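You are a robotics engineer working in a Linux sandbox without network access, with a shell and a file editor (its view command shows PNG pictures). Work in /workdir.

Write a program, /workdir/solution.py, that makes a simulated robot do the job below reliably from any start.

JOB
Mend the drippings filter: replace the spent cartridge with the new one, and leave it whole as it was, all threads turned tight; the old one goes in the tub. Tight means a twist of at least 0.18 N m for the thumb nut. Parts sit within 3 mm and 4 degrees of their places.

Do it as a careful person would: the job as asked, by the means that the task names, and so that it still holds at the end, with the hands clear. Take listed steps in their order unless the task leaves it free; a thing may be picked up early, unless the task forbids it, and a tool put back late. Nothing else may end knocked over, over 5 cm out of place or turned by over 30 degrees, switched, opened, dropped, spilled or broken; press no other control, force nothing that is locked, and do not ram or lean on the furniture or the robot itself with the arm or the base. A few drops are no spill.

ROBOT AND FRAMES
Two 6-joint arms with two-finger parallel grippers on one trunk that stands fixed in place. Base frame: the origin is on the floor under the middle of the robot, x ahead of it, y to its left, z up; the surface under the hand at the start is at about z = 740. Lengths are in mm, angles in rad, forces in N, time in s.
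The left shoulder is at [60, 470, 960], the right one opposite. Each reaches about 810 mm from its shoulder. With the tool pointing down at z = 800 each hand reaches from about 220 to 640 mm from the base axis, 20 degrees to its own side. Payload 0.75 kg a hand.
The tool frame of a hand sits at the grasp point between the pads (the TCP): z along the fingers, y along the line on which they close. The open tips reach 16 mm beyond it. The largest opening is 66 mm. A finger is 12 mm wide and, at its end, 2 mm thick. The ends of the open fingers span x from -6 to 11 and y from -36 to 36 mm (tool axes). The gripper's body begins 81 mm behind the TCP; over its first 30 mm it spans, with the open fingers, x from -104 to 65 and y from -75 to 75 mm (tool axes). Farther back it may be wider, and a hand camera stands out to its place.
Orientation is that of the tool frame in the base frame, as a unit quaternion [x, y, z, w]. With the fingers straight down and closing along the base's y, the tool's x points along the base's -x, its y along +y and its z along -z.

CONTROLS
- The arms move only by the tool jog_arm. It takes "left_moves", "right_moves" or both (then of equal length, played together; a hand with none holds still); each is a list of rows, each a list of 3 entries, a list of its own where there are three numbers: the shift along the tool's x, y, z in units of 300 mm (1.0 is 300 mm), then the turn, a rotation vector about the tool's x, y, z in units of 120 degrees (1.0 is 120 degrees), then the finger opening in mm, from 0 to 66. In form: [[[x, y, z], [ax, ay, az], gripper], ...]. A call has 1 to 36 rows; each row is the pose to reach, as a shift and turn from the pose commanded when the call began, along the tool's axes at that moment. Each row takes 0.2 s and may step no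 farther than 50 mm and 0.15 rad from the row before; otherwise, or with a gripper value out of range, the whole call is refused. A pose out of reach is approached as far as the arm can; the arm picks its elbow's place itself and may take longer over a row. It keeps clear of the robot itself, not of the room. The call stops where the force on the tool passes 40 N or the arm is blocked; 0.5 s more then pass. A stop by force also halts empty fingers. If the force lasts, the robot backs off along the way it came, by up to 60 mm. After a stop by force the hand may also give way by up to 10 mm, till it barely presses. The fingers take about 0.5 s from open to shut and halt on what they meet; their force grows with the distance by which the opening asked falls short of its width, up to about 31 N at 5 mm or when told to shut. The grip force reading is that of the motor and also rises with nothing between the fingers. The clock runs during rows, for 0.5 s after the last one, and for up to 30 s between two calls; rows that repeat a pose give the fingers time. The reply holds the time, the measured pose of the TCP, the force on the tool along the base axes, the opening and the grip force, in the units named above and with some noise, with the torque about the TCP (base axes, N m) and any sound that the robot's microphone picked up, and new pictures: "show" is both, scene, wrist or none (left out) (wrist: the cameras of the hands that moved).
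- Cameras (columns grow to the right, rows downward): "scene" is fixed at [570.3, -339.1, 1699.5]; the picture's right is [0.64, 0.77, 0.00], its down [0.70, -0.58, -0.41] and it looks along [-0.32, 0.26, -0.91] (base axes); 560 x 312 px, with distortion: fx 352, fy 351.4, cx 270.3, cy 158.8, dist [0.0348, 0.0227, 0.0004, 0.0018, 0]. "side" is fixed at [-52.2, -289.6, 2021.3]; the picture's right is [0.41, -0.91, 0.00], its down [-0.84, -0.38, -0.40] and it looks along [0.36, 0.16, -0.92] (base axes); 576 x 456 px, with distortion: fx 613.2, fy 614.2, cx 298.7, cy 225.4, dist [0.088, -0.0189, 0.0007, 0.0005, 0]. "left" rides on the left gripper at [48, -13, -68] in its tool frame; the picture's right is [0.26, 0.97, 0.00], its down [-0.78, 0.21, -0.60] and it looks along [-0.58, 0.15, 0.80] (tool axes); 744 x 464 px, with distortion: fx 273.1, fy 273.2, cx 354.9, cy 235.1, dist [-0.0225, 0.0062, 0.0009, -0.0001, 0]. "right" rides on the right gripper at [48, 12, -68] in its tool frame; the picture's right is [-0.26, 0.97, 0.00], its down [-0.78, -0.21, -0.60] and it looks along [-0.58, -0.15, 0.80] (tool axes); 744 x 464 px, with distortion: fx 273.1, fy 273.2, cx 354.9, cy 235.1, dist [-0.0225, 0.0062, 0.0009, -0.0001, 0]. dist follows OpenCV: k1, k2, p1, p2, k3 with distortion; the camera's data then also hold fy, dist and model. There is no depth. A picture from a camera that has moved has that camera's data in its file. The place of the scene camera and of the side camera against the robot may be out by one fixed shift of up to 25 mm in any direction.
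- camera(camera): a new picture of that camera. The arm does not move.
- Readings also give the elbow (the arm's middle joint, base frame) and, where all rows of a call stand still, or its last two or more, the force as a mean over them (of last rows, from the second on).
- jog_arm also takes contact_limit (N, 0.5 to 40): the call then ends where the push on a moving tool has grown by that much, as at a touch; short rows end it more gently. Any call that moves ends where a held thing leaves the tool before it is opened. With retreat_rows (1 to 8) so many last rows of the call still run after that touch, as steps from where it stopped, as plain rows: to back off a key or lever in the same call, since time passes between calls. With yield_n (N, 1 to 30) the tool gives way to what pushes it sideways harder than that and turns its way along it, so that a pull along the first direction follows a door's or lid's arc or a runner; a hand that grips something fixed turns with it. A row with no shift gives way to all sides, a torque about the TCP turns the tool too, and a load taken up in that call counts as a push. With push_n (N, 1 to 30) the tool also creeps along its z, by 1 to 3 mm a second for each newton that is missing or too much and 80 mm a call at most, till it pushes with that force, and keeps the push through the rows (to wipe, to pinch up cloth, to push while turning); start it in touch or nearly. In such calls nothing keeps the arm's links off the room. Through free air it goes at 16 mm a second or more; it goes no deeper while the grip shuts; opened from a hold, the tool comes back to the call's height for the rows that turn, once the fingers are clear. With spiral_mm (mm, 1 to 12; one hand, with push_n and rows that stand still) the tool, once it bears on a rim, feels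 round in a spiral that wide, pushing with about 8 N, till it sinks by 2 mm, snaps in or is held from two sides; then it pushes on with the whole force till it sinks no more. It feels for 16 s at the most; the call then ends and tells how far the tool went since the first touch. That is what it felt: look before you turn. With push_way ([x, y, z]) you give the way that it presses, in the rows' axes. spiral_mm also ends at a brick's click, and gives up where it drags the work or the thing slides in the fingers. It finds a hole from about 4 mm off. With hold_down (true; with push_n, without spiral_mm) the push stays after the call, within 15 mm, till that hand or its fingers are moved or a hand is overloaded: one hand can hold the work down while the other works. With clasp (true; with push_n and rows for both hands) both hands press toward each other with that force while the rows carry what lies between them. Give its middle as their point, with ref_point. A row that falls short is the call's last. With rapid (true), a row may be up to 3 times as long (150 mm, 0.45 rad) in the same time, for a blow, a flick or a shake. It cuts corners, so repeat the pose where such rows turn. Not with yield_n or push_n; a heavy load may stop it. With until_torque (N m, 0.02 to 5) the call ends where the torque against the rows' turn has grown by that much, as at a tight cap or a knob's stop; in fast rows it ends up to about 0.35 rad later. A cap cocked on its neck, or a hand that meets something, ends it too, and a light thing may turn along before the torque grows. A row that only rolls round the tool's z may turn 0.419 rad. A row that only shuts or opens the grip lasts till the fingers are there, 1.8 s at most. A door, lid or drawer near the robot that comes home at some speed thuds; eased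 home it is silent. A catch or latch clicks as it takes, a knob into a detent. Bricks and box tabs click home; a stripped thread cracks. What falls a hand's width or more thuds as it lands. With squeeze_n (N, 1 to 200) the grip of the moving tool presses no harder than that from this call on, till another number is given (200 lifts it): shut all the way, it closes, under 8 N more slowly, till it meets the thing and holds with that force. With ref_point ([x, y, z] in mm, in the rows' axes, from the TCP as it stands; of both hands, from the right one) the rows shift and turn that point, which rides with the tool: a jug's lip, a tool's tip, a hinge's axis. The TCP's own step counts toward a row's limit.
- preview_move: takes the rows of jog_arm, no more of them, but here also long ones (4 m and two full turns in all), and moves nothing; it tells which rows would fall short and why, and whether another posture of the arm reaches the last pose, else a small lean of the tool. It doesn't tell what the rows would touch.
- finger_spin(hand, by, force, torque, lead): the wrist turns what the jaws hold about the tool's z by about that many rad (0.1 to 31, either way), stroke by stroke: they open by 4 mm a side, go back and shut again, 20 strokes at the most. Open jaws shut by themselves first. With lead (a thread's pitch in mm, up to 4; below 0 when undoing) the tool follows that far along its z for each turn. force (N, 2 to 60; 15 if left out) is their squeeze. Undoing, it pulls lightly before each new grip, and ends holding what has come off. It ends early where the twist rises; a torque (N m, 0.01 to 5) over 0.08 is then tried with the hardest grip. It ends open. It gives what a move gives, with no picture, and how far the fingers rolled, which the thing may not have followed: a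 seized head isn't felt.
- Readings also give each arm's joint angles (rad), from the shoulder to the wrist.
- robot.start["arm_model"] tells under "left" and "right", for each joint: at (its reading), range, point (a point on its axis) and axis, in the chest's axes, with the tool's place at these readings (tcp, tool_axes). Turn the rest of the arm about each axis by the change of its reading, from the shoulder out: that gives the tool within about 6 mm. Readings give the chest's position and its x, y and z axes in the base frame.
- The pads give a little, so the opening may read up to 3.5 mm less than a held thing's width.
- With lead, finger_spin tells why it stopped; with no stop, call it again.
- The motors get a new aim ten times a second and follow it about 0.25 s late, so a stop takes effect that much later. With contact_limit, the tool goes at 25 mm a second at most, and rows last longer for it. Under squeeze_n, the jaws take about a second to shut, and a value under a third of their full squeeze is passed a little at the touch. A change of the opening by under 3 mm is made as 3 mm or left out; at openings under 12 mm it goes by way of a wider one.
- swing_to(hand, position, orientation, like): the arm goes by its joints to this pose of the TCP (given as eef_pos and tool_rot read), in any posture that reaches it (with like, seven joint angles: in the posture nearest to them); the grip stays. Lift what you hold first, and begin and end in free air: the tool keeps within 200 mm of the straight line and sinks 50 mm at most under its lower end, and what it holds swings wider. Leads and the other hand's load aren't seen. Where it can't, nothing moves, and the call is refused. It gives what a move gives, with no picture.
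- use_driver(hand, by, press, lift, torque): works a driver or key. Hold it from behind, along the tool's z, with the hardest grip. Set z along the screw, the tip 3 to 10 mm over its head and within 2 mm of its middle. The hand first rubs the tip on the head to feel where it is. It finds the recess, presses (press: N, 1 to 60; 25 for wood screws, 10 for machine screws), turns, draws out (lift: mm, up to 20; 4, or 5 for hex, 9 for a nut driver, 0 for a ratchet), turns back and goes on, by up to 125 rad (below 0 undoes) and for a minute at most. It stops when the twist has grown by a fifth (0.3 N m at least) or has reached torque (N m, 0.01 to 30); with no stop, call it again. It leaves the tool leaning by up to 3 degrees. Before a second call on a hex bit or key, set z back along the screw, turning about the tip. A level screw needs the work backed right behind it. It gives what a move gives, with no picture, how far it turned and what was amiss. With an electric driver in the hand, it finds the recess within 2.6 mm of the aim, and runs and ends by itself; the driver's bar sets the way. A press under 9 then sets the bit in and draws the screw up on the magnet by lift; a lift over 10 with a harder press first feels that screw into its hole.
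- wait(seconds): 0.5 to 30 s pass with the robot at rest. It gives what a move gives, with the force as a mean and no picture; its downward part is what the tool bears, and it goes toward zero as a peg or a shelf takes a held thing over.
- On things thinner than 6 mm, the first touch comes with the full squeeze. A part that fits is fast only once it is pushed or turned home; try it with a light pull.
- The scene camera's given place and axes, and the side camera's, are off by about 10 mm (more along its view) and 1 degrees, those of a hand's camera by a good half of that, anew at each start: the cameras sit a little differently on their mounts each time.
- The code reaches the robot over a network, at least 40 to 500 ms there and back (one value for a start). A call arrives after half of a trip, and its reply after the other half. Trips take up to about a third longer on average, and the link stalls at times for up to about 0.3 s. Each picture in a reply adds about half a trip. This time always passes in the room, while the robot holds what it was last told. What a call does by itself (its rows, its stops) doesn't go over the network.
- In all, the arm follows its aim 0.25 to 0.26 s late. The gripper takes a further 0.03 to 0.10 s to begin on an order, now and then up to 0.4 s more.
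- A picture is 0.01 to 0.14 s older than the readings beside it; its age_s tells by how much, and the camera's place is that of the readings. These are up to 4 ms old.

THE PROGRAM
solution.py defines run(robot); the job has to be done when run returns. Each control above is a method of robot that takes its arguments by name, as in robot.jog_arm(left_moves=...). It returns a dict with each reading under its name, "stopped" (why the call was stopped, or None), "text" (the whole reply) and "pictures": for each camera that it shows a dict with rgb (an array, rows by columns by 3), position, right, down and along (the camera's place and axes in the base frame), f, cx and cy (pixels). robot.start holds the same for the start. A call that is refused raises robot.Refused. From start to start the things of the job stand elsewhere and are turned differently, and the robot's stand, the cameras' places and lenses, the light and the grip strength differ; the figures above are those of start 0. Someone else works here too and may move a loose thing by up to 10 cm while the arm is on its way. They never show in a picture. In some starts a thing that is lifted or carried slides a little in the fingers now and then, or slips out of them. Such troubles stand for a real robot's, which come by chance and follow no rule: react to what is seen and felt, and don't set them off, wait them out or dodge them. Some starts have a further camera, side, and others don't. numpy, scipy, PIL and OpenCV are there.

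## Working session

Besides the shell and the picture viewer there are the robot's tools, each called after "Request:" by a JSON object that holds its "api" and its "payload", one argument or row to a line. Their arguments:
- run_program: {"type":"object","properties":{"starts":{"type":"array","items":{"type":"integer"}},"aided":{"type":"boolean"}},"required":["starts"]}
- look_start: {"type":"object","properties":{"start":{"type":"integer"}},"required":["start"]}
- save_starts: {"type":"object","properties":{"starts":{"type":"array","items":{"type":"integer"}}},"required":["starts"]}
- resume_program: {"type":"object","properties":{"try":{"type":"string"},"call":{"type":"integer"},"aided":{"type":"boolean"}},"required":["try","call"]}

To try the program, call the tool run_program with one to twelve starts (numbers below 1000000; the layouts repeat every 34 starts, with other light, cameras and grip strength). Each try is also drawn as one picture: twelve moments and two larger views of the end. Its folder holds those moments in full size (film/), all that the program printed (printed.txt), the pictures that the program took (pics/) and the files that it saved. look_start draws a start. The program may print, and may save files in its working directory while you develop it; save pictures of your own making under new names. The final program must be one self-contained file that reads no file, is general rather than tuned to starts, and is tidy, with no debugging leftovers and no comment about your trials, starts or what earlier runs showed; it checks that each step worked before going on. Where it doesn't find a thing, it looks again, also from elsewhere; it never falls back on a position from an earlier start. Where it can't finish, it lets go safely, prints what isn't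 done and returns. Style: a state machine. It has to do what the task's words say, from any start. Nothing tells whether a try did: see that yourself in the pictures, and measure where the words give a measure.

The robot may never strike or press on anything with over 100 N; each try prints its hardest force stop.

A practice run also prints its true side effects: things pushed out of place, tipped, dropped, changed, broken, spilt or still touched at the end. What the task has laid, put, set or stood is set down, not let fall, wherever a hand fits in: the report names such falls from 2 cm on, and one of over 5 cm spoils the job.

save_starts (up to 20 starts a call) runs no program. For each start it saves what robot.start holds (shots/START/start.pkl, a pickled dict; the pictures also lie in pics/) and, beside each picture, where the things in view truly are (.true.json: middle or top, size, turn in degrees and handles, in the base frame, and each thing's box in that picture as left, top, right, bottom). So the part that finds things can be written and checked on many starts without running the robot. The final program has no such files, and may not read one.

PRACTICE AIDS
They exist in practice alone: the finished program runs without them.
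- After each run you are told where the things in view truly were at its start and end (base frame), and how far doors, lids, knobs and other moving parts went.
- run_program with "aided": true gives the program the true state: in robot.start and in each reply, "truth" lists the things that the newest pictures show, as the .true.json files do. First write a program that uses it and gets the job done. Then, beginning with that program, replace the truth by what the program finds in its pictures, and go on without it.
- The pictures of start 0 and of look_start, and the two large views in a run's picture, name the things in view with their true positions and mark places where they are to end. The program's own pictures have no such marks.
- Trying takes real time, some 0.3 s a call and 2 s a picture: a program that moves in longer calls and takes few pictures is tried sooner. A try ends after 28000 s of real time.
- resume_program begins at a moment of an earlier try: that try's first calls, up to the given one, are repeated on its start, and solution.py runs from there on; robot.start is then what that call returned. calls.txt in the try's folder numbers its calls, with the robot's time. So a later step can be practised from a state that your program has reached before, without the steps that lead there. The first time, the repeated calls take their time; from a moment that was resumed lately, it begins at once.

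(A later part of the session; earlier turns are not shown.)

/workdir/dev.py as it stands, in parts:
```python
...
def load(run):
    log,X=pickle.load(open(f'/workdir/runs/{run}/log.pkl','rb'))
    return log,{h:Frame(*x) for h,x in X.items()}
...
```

Request:
{"api": "run_program", "payload": {
  "starts": [161,162,163,164,165,166,167,168,169,170,171,172]
}}

```text
start 161: the program ran to its end; ended at 747 s after 481 calls; force stops 0; side effects: none; picture: runs/061_start161/film.png
truly, at the start (base frame, mm): drippings crock middle [367.0, 87.0, 816.0], turned -103.0 degrees; new cartridge middle [445.0, -73.0, 757.0], turned 103.0 degrees; hopper sleeve middle [367.0, 87.0, 875.0], turned -103.0 degrees; strainer basket middle [367.0, 87.0, 918.0], turned -103.0 degrees; filter lid middle [367.0, 87.0, 945.0], turned -103.0 degrees; scrap top [334.0, -251.0, 744.0], turned -13.0 degrees; tub middle [334.0, -251.0, 760.0], turned -13.0 degrees
truly, at the end (base frame, mm): drippings crock middle [367.0, 88.0, 816.0], turned -102.0 degrees; new cartridge middle [367.0, 89.0, 851.0], turned 162.0 degrees; hopper sleeve middle [368.0, 88.0, 875.0], turned -104.0 degrees; strainer basket middle [367.0, 89.0, 918.0], turned -103.0 degrees; filter lid middle [368.0, 88.0, 945.0], turned -102.0 degrees; spent cartridge middle [333.0, -247.0, 761.0], turned -44.0 degrees; scrap top [334.0, -250.0, 744.0], turned -13.0 degrees; tub middle [334.0, -250.0, 760.0], turned -13.0 degrees; kit label middle [397.0, 600.0, 815.0], turned -90.0 degrees; label feeder middle [423.0, 600.0, 777.0], turned -90.0 degrees
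truly, parts that move: green box right inner wall turns from 90 (shut) to 0 (open) degrees: 0 at the start, 0 to 0 on the way, 0 at the end; green box right wall top turns from 90 (shut) to 0 (open) degrees: 0 at the start, 0 to 0 on the way, 0 at the end; green box right outer wall turns from 90 (shut) to 0 (open) degrees: 0 at the start, 0 to 0 on the way, 0 at the end
The new cartridge is in, the filter is whole and tight, and the spent one is in the tub.

start 162: the program ran to its end; ended at 830 s after 528 calls; force stops 0; side effects: none; picture: runs/061_start162/film.png
truly, at the start (base frame, mm): drippings crock middle [455.0, -54.0, 816.0], turned -81.0 degrees; new cartridge middle [356.0, 136.0, 757.0], turned -125.0 degrees; hopper sleeve middle [455.0, -54.0, 875.0], turned -81.0 degrees; strainer basket middle [455.0, -54.0, 918.0], turned -81.0 degrees; filter lid middle [455.0, -54.0, 945.0], turned -81.0 degrees; scrap top [258.0, -275.0, 744.0], turned -91.0 degrees; tub middle [258.0, -275.0, 760.0], turned -91.0 degrees
truly, at the end (base frame, mm): drippings crock middle [454.0, -56.0, 816.0], turned -81.0 degrees; red seal disc middle [454.0, -55.0, 831.0], turned -81.0 degrees; new cartridge middle [455.0, -56.0, 851.0], turned 158.0 degrees; hopper sleeve middle [454.0, -56.0, 875.0], turned -81.0 degrees; strainer basket middle [454.0, -56.0, 918.0], turned -80.0 degrees; filter lid middle [454.0, -55.0, 945.0], turned -79.0 degrees; spent cartridge middle [249.0, -273.0, 761.0], turned 23.0 degrees; scrap top [258.0, -275.0, 744.0], turned -91.0 degrees; tub middle [258.0, -275.0, 760.0], turned -91.0 degrees; kit label middle [347.0, 650.0, 815.0], turned -90.0 degrees; label feeder middle [373.0, 650.0, 777.0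], turned -90.0 degrees
The new cartridge is in, the filter is whole and tight, and the spent one is in the tub.

start 163: the program ran to its end; ended at 798 s after 499 calls; force stops 0; side effects: none; picture: runs/061_start163/film.png
truly, at the start (base frame, mm): drippings crock middle [363.0, 21.0, 816.0], turned -124.0 degrees; new cartridge middle [306.0, -126.0, 757.0], turned -174.0 degrees; hopper sleeve middle [363.0, 21.0, 875.0], turned -124.0 degrees; strainer basket middle [363.0, 21.0, 918.0], turned -124.0 degrees; filter lid middle [363.0, 21.0, 945.0], turned -124.0 degrees; scrap top [402.0, -314.0, 744.0], turned -73.0 degrees; tub middle [402.0, -314.0, 760.0], turned -73.0 degrees
truly, at the end (base frame, mm): drippings crock middle [362.0, 21.0, 816.0], turned -125.0 degrees; new cartridge middle [363.0, 22.0, 851.0], turned 144.0 degrees; hopper sleeve middle [362.0, 22.0, 875.0], turned -127.0 degrees; strainer basket middle [363.0, 21.0, 918.0], turned -75.0 degrees; filter lid middle [362.0, 22.0, 945.0], turned -122.0 degrees; spent cartridge middle [397.0, -312.0, 761.0], turned -97.0 degrees; scrap top [402.0, -313.0, 744.0], turned -73.0 degrees; tub middle [402.0, -313.0, 760.0], turned -73.0 degrees; label feeder middle [373.0, 650.0, 777.0], turned -90.0 degrees
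The new cartridge is in, the filter is whole and tight, and the spent one is in the tub.

start 164: the program ran to its end; ended at 779 s after 521 calls; force stops 0; side effects: none; picture: runs/061_start164/film.png
truly, at the start (base frame, mm): drippings crock middle [388.0, 56.0, 816.0], turned -106.0 degrees; new cartridge middle [549.0, -69.0, 757.0], turned -145.0 degrees; hopper sleeve middle [388.0, 56.0, 875.0], turned -106.0 degrees; strainer basket middle [388.0, 56.0, 918.0], turned -106.0 degrees; filter lid middle [388.0, 56.0, 945.0], turned -106.0 degrees; scrap top [384.0, -154.0, 744.0], turned -174.0 degrees; tub middle [384.0, -154.0, 760.0], turned -174.0 degrees
truly, at the end (base frame, mm): drippings crock middle [387.0, 56.0, 816.0], turned -106.0 degrees; new cartridge middle [388.0, 56.0, 851.0], turned -172.0 degrees; hopper sleeve middle [388.0, 55.0, 875.0], turned -107.0 degrees; strainer basket middle [389.0, 55.0, 918.0], turned -107.0 degrees; filter lid middle [389.0, 56.0, 945.0], turned -106.0 degrees; spent cartridge middle [380.0, -151.0, 761.0], turned -88.0 degrees; scrap top [387.0, -150.0, 744.0], turned -174.0 degrees; tub middle [387.0, -150.0, 760.0], turned -174.0 degrees
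The new cartridge is in, the filter is whole and tight, and the spent one is in the tub.

start 165: the program ran to its end; ended at 815 s after 514 calls; force stops 0; side effects: none; picture: runs/061_start165/film.png
truly, at the start (base frame, mm): drippings crock middle [410.0, 28.0, 816.0], turned -160.0 degrees; new cartridge middle [240.0, -30.0, 757.0], turned 137.0 degrees; hopper sleeve middle [410.0, 28.0, 875.0], turned -160.0 degrees; strainer basket middle [410.0, 28.0, 918.0], turned -160.0 degrees; filter lid middle [410.0, 28.0, 945.0], turned -160.0 degrees; scrap top [523.0, -302.0, 744.0], turned -86.0 degrees; tub middle [523.0, -302.0, 760.0], turned -86.0 degrees
truly, at the end (base frame, mm): drippings crock middle [409.0, 28.0, 816.0], turned -161.0 degrees; new cartridge middle [409.0, 28.0, 851.0], turned -112.0 degrees; hopper sleeve middle [408.0, 28.0, 875.0], turned -164.0 degrees; strainer basket middle [409.0, 28.0, 918.0], turned -163.0 degrees; filter lid middle [409.0, 28.0, 945.0], turned -160.0 degrees; spent cartridge middle [518.0, -305.0, 761.0], turned 179.0 degrees; scrap top [524.0, -301.0, 744.0], turned -86.0 degrees; tub middle [524.0, -301.0, 760.0], turned -86.0 degrees
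The new cartridge is in, the filter is whole and tight, and the spent one is in the tub.

start 166: the program ran to its end; ended at 796 s after 502 calls; force stops 0; side effects: none; picture: runs/061_start166/film.png
truly, at the start (base frame, mm): drippings crock middle [458.0, 65.0, 816.0], turned -51.0 degrees; new cartridge middle [576.0, -84.0, 757.0], turned 103.0 degrees; hopper sleeve middle [458.0, 65.0, 875.0], turned -51.0 degrees; strainer basket middle [458.0, 65.0, 918.0], turned -51.0 degrees; filter lid middle [458.0, 65.0, 945.0], turned -51.0 degrees; scrap top [426.0, -321.0, 744.0], turned -117.0 degrees; tub middle [426.0, -321.0, 760.0], turned -117.0 degrees
truly, at the end (base frame, mm): drippings crock middle [456.0, 66.0, 816.0], turned -53.0 degrees; new cartridge middle [457.0, 66.0, 851.0], turned 89.0 degrees; hopper sleeve middle [456.0, 66.0, 875.0], turned -54.0 degrees; strainer basket middle [456.0, 66.0, 918.0], turned -54.0 degrees; filter lid middle [456.0, 66.0, 945.0], turned -37.0 degrees; spent cartridge middle [419.0, -325.0, 761.0], turned 0.0 degrees; scrap top [426.0, -321.0, 744.0], turned -117.0 degrees; tub middle [426.0, -321.0, 760.0], turned -117.0 degrees; kit label middle [447.0, 650.0, 815.0], turned -90.0 degrees
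The new cartridge is in, the filter is whole and tight, and the spent one is in the tub.

start 167: the program ran to its end; ended at 974 s after 522 calls; force stops 0; side effects: none; picture: runs/061_start167/film.png
truly, at the start (base frame, mm): drippings crock middle [421.0, 59.0, 816.0], turned -65.0 degrees; new cartridge middle [555.0, 13.0, 757.0], turned 22.0 degrees; hopper sleeve middle [421.0, 59.0, 875.0], turned -65.0 degrees; strainer basket middle [421.0, 59.0, 918.0], turned -65.0 degrees; filter lid middle [421.0, 59.0, 945.0], turned -65.0 degrees; scrap top [451.0, -244.0, 744.0], turned -68.0 degrees; tub middle [451.0, -244.0, 760.0], turned -68.0 degrees
truly, at the end (base frame, mm): drippings crock middle [419.0, 59.0, 816.0], turned -65.0 degrees; new cartridge middle [420.0, 59.0, 851.0], turned 32.0 degrees; hopper sleeve middle [419.0, 59.0, 875.0], turned -65.0 degrees; strainer basket middle [419.0, 59.0, 918.0], turned -65.0 degrees; filter lid middle [419.0, 59.0, 945.0], turned -66.0 degrees; spent cartridge middle [439.0, -248.0, 761.0], turned -31.0 degrees; scrap top [442.0, -244.0, 744.0], turned -69.0 degrees; tub middle [442.0, -244.0, 760.0], turned -69.0 degrees
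truly, parts that move: green box right inner wall turns from 90 (shut) to 0 (open) degrees: 0 at the start, 0 to 0 on the way, 0 at the end
The new cartridge is in, the filter is whole and tight, and the spent one is in the tub.

start 168: the program ran to its end; ended at 905 s after 508 calls; force stops 0; side effects: none; picture: runs/061_start168/film.png
truly, at the start (base frame, mm): drippings crock middle [432.0, 55.0, 816.0], turned -114.0 degrees; new cartridge middle [459.0, -177.0, 757.0], turned -158.0 degrees; hopper sleeve middle [432.0, 55.0, 875.0], turned -114.0 degrees; strainer basket middle [432.0, 55.0, 918.0], turned -114.0 degrees; filter lid middle [432.0, 55.0, 945.0], turned -114.0 degrees; scrap top [318.0, -360.0, 744.0], turned -122.0 degrees; tub middle [318.0, -360.0, 760.0], turned -122.0 degrees
truly, at the end (base frame, mm): drippings crock middle [423.0, 57.0, 816.0], turned -121.0 degrees; new cartridge middle [424.0, 58.0, 851.0], turned 150.0 degrees; hopper sleeve middle [423.0, 57.0, 875.0], turned -117.0 degrees; strainer basket middle [424.0, 57.0, 918.0], turned -113.0 degrees; filter lid middle [424.0, 57.0, 945.0], turned -116.0 degrees; spent cartridge middle [316.0, -360.0, 761.0], turned -62.0 degrees; scrap top [319.0, -359.0, 744.0], turned -122.0 degrees; tub middle [319.0, -359.0, 760.0], turned -122.0 degrees; kit label middle [397.0, 600.0, 815.0], turned -90.0 degrees; label feeder middle [423.0, 600.0, 777.0], turned -90.0 degrees
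truly, parts that move: green box right inner wall turns from 90 (shut) to 0 (open) degrees: 0 at the start, 0 to 0 on the way, 0 at the end; green box right wall top turns from 90 (shut) to 0 (open) degrees: 0 at the start, 0 to 0 on the way, 0 at the end
The new cartridge is in, the filter is whole and tight, and the spent one is in the tub.

start 169: the program ran to its end; ended at 905 s after 509 calls; force stops 0; side effects: none; picture: runs/061_start169/film.png
truly, at the start (base frame, mm): drippings crock middle [414.0, 9.0, 816.0], turned -90.0 degrees; new cartridge middle [487.0, -218.0, 757.0], turned -110.0 degrees; hopper sleeve middle [414.0, 9.0, 875.0], turned -90.0 degrees; strainer basket middle [414.0, 9.0, 918.0], turned -90.0 degrees; filter lid middle [414.0, 9.0, 945.0], turned -90.0 degrees; scrap top [397.0, -335.0, 744.0], turned -93.0 degrees; tub middle [397.0, -335.0, 760.0], turned -93.0 degrees
truly, at the end (base frame, mm): drippings crock middle [410.0, 12.0, 816.0], turned -92.0 degrees; new cartridge middle [410.0, 13.0, 851.0], turned -105.0 degrees; hopper sleeve middle [411.0, 12.0, 875.0], turned -85.0 degrees; strainer basket middle [411.0, 13.0, 918.0], turned -91.0 degrees; filter lid middle [412.0, 13.0, 945.0], turned -76.0 degrees; spent cartridge middle [401.0, -329.0, 761.0], turned -179.0 degrees; scrap top [400.0, -334.0, 744.0], turned -93.0 degrees; tub middle [400.0, -334.0, 760.0], turned -93.0 degrees
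The new cartridge is in, the filter is whole and tight, and the spent one is in the tub.

start 170: the program ran to its end; ended at 809 s after 495 calls; force stops 0; side effects: none; picture: runs/061_start170/film.png
truly, at the start (base frame, mm): drippings crock middle [397.0, 43.0, 816.0], turned -112.0 degrees; new cartridge middle [396.0, -121.0, 757.0], turned -10.0 degrees; hopper sleeve middle [397.0, 43.0, 875.0], turned -112.0 degrees; strainer basket middle [397.0, 43.0, 918.0], turned -112.0 degrees; filter lid middle [397.0, 43.0, 945.0], turned -112.0 degrees; scrap top [355.0, -305.0, 744.0], turned -113.0 degrees; tub middle [355.0, -305.0, 760.0], turned -113.0 degrees
truly, at the end (base frame, mm): drippings crock middle [396.0, 43.0, 816.0], turned -112.0 degrees; new cartridge middle [397.0, 44.0, 851.0], turned 29.0 degrees; hopper sleeve middle [397.0, 43.0, 875.0], turned -111.0 degrees; strainer basket middle [397.0, 43.0, 918.0], turned -111.0 degrees; filter lid middle [397.0, 44.0, 945.0], turned -110.0 degrees; spent cartridge middle [355.0, -299.0, 761.0], turned -58.0 degrees; scrap top [357.0, -304.0, 744.0], turned -113.0 degrees; tub middle [357.0, -304.0, 760.0], turned -113.0 degrees
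truly, parts that move: green box right lid wing turns from 90 (shut) to 0 (open) degrees: 0 at the start, 0 to 0 on the way, 0 at the end
The new cartridge is in, the filter is whole and tight, and the spent one is in the tub.

start 171: the program ran to its end; ended at 898 s after 513 calls; force stops 0; side effects: none; picture: runs/061_start171/film.png
truly, at the start (base frame, mm): drippings crock middle [489.0, 89.0, 816.0], turned -152.0 degrees; new cartridge middle [317.0, -32.0, 757.0], turned -129.0 degrees; hopper sleeve middle [489.0, 89.0, 875.0], turned -152.0 degrees; strainer basket middle [489.0, 89.0, 918.0], turned -152.0 degrees; filter lid middle [489.0, 89.0, 945.0], turned -152.0 degrees; scrap top [467.0, -313.0, 744.0], turned -110.0 degrees; tub middle [467.0, -313.0, 760.0], turned -110.0 degrees
truly, at the end (base frame, mm): drippings crock middle [487.0, 91.0, 816.0], turned -153.0 degrees; new cartridge middle [488.0, 90.0, 851.0], turned -108.0 degrees; hopper sleeve middle [487.0, 91.0, 875.0], turned -155.0 degrees; strainer basket middle [487.0, 91.0, 918.0], turned 118.0 degrees; filter lid middle [487.0, 91.0, 945.0], turned -152.0 degrees; spent cartridge middle [473.0, -315.0, 761.0], turned -103.0 degrees; scrap top [475.0, -312.0, 744.0], turned -109.0 degrees; tub middle [475.0, -312.0, 760.0], turned -109.0 degrees
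truly, parts that move: green box right back ear turns from 90 (shut) to 0 (open) degrees: 0 at the start, 0 to 0 on the way, 0 at the end
The new cartridge is in, the filter is whole and tight, and the spent one is in the tub.

start 172: the program ran to its end; ended at 924 s after 522 calls; force stops 0; side effects: none; picture: runs/061_start172/film.png
truly, at the start (base frame, mm): drippings crock middle [357.0, 52.0, 816.0], turned -141.0 degrees; new cartridge middle [338.0, -135.0, 757.0], turned -139.0 degrees; hopper sleeve middle [357.0, 52.0, 875.0], turned -141.0 degrees; strainer basket middle [357.0, 52.0, 918.0], turned -141.0 degrees; filter lid middle [357.0, 52.0, 945.0], turned -141.0 degrees; scrap top [383.0, -277.0, 744.0], turned -102.0 degrees; tub middle [383.0, -277.0, 760.0], turned -102.0 degrees; drippings filter leaflet middle [603.0, -66.0, 873.0], turned -87.0 degrees
truly, at the end (base frame, mm): drippings crock middle [356.0, 53.0, 816.0], turned -141.0 degrees; new cartridge middle [356.0, 53.0, 851.0], turned -25.0 degrees; hopper sleeve middle [356.0, 53.0, 875.0], turned -158.0 degrees; strainer basket middle [356.0, 53.0, 918.0], turned -140.0 degrees; filter lid middle [356.0, 53.0, 945.0], turned -140.0 degrees; spent cartridge middle [382.0, -277.0, 761.0], turned -111.0 degrees; scrap top [384.0, -277.0, 744.0], turned -102.0 degrees; tub middle [384.0, -277.0, 760.0], turned -102.0 degrees
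truly, parts that move: green box right lid wing turns from 90 (shut) to 0 (open) degrees: 0 at the start, 0 to 0 on the way, 0 at the end; green box right inner wall turns from 90 (shut) to 0 (open) degrees: 0 at the start, 0 to 0 on the way, 0 at the end; green box right wall top turns from 90 (shut) to 0 (open) degrees: 0 at the start, 0 to 0 on the way, 0 at the end; green box right outer wall turns from 90 (shut) to 0 (open) degrees: 0 at the start, 0 to 0 on the way, 0 at the end; green box right front ear turns from 90 (shut) to 0 (open) degrees: -0 at the start, -0 to -0 on the way, -0 at the end; green box right back ear turns from 90 (shut) to 0 (open) degrees: 0 at the start, 0 to 0 on the way, 0 at the end
The new cartridge is in, the filter is whole and tight, and the spent one is in the tub.
```

```bash
cd /workdir && python3 - <<'E'
from PIL import Image, ImageDraw
import glob,json,os,numpy as np
W=Image.new('RGB',(4*400,3*300))
for i,r in enumerate(sorted(glob.glob('runs/061_*'))):
    im=Image.open(r+'/film.png').convert('RGB').crop((0,600,640,1000)).resize((400,250))
    f=sorted(glob.glob(r+'/film/*.png'))[-1]
    im=Image.open(f).convert('RGB'); im.thumbnail((400,300))
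    ImageDraw.Draw(im).text((5,5),r[-3:],fill=(255,0,0))
    W.paste(im,((i%4)*400,(i//4)*300))
    P=[(os.path.basename(j)[:-5],json.load(open(j))) for j in sorted(glob.glob(r+'/pics/*.json'))]
    P=[(n,d['position']) for n,d in P if int(n[:3])>60 and d['position'][2]>1095]
    print(r[-3:],' '.join(f'{n}:{p[2]:.0f}' for n,p in P))
W.save('tmp/m.png')
E
```

```text
161 
162 
163 
164 
165 
166 
167 
168 
169 
170 
171 
172 
```

View /workdir/tmp/m.png

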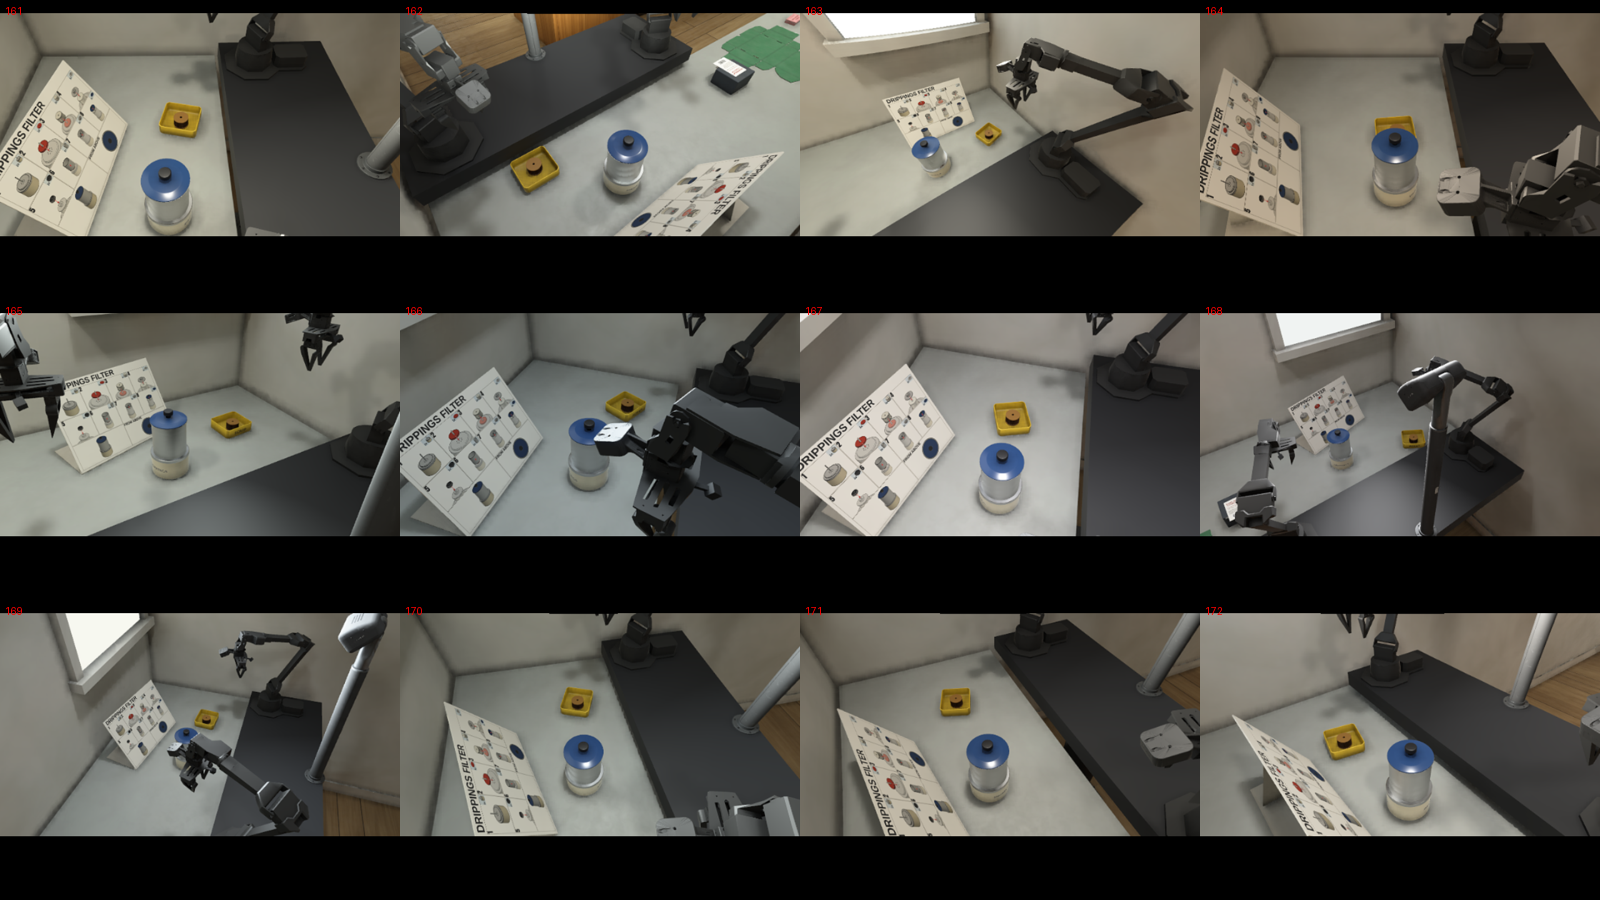

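```bash
cd /workdir && python3 - <<'E'
import glob,json,os,numpy as np
for r in sorted(glob.glob('runs/061_*')):
    P=[(os.path.basename(j)[:-5],json.load(open(j))) for j in sorted(glob.glob(r+'/pics/*.json'))]
    P=[(n,np.array(d['position'])) for n,d in P if int(n[:3])>42 and ('left' in n or 'right' in n)]
    out=[]
    for (n0,p0),(n,p),(n2,p2) in zip(P,P[1:],P[2:]):
        if p[2]>1060 and p2[2]>1060 and np.linalg.norm(p-p2)>50: out.append(f'{n0}>{n}:{p.round().astype(int).tolist()}')
    print(r[-3:],len(P),' '.join(out))
E
```

```text
161 96 
162 99 288_left>291_left:[183, 215, 1081]
163 102 489_left>492_left:[440, 315, 1080]
164 98 
165 96 
166 96 
167 99 
168 100 
169 94 
170 97 
171 98 
172 105 473_left>476_left:[152, 363, 1082]
```

```bash
cd /workdir && python3 - <<'E'
from PIL import Image, ImageDraw
import glob,os
W=Image.new('RGB',(5*372,3*232))
for j,(r,n) in enumerate((('162',291),('163',492),('172',476))):
    fs=sorted(glob.glob(f'runs/061_start{r}/pics/*.png')); k=[i for i,f in enumerate(fs) if os.path.basename(f).startswith(str(n))][0]
    for i,f in enumerate(fs[k-3:k+2]):
        im=Image.open(f).convert('RGB').resize((372,232)); ImageDraw.Draw(im).text((5,5),r+' '+os.path.basename(f),fill=(255,0,0)); W.paste(im,(i*372,j*232))
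W.save('tmp/m.png')
E
```

```text
(no output)
```

View /workdir/tmp/m.png

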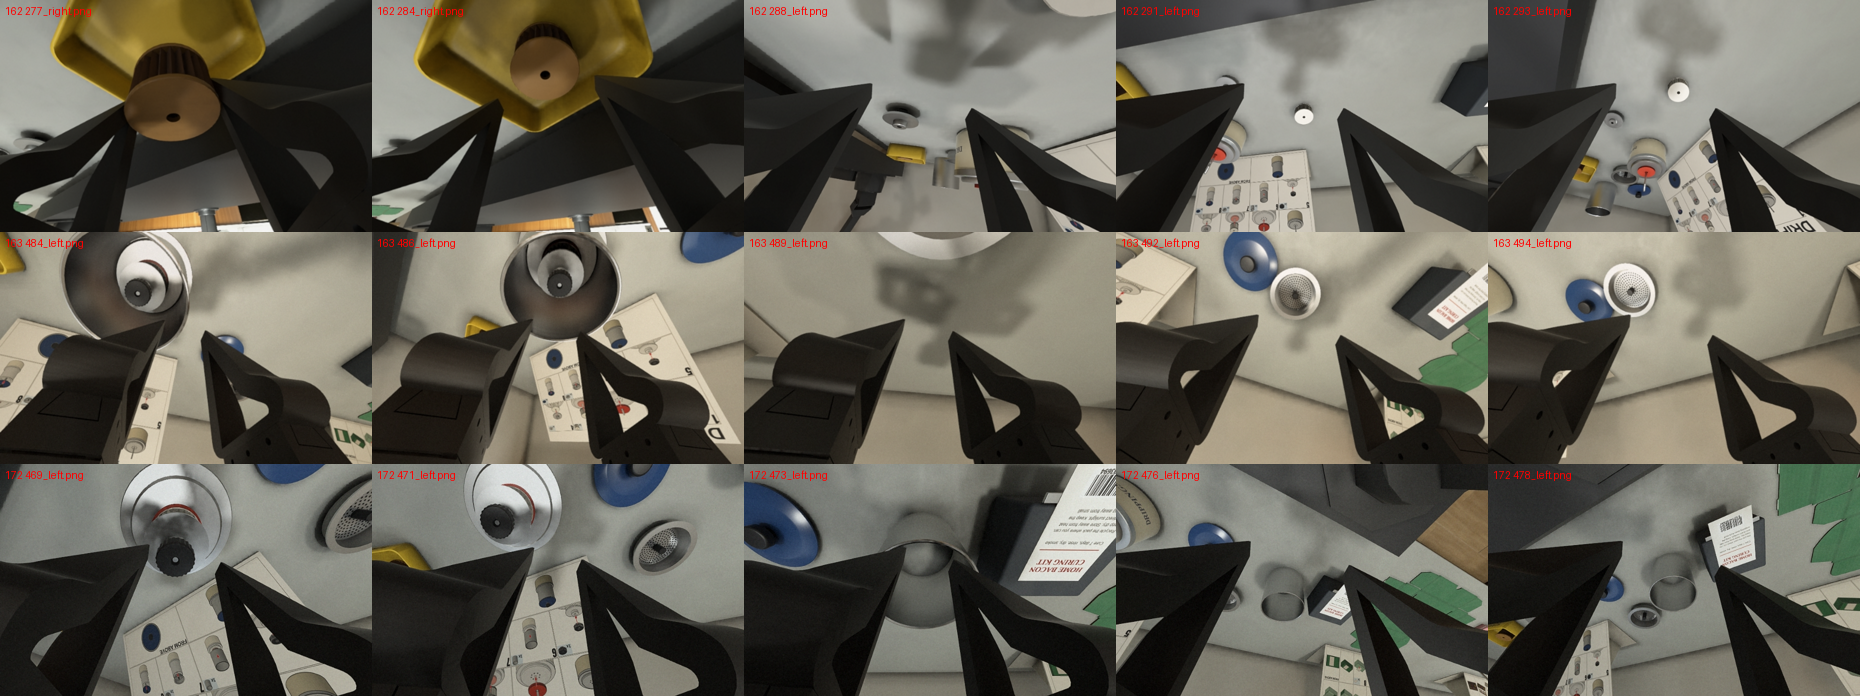

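```bash
cd /workdir && cmp solution.py tmp/final_b.py && cmp solution.py runs/061_start172/solution.py && python3 -m py_compile solution.py && echo "final file = tested file"
```

```text
final file = tested file
```

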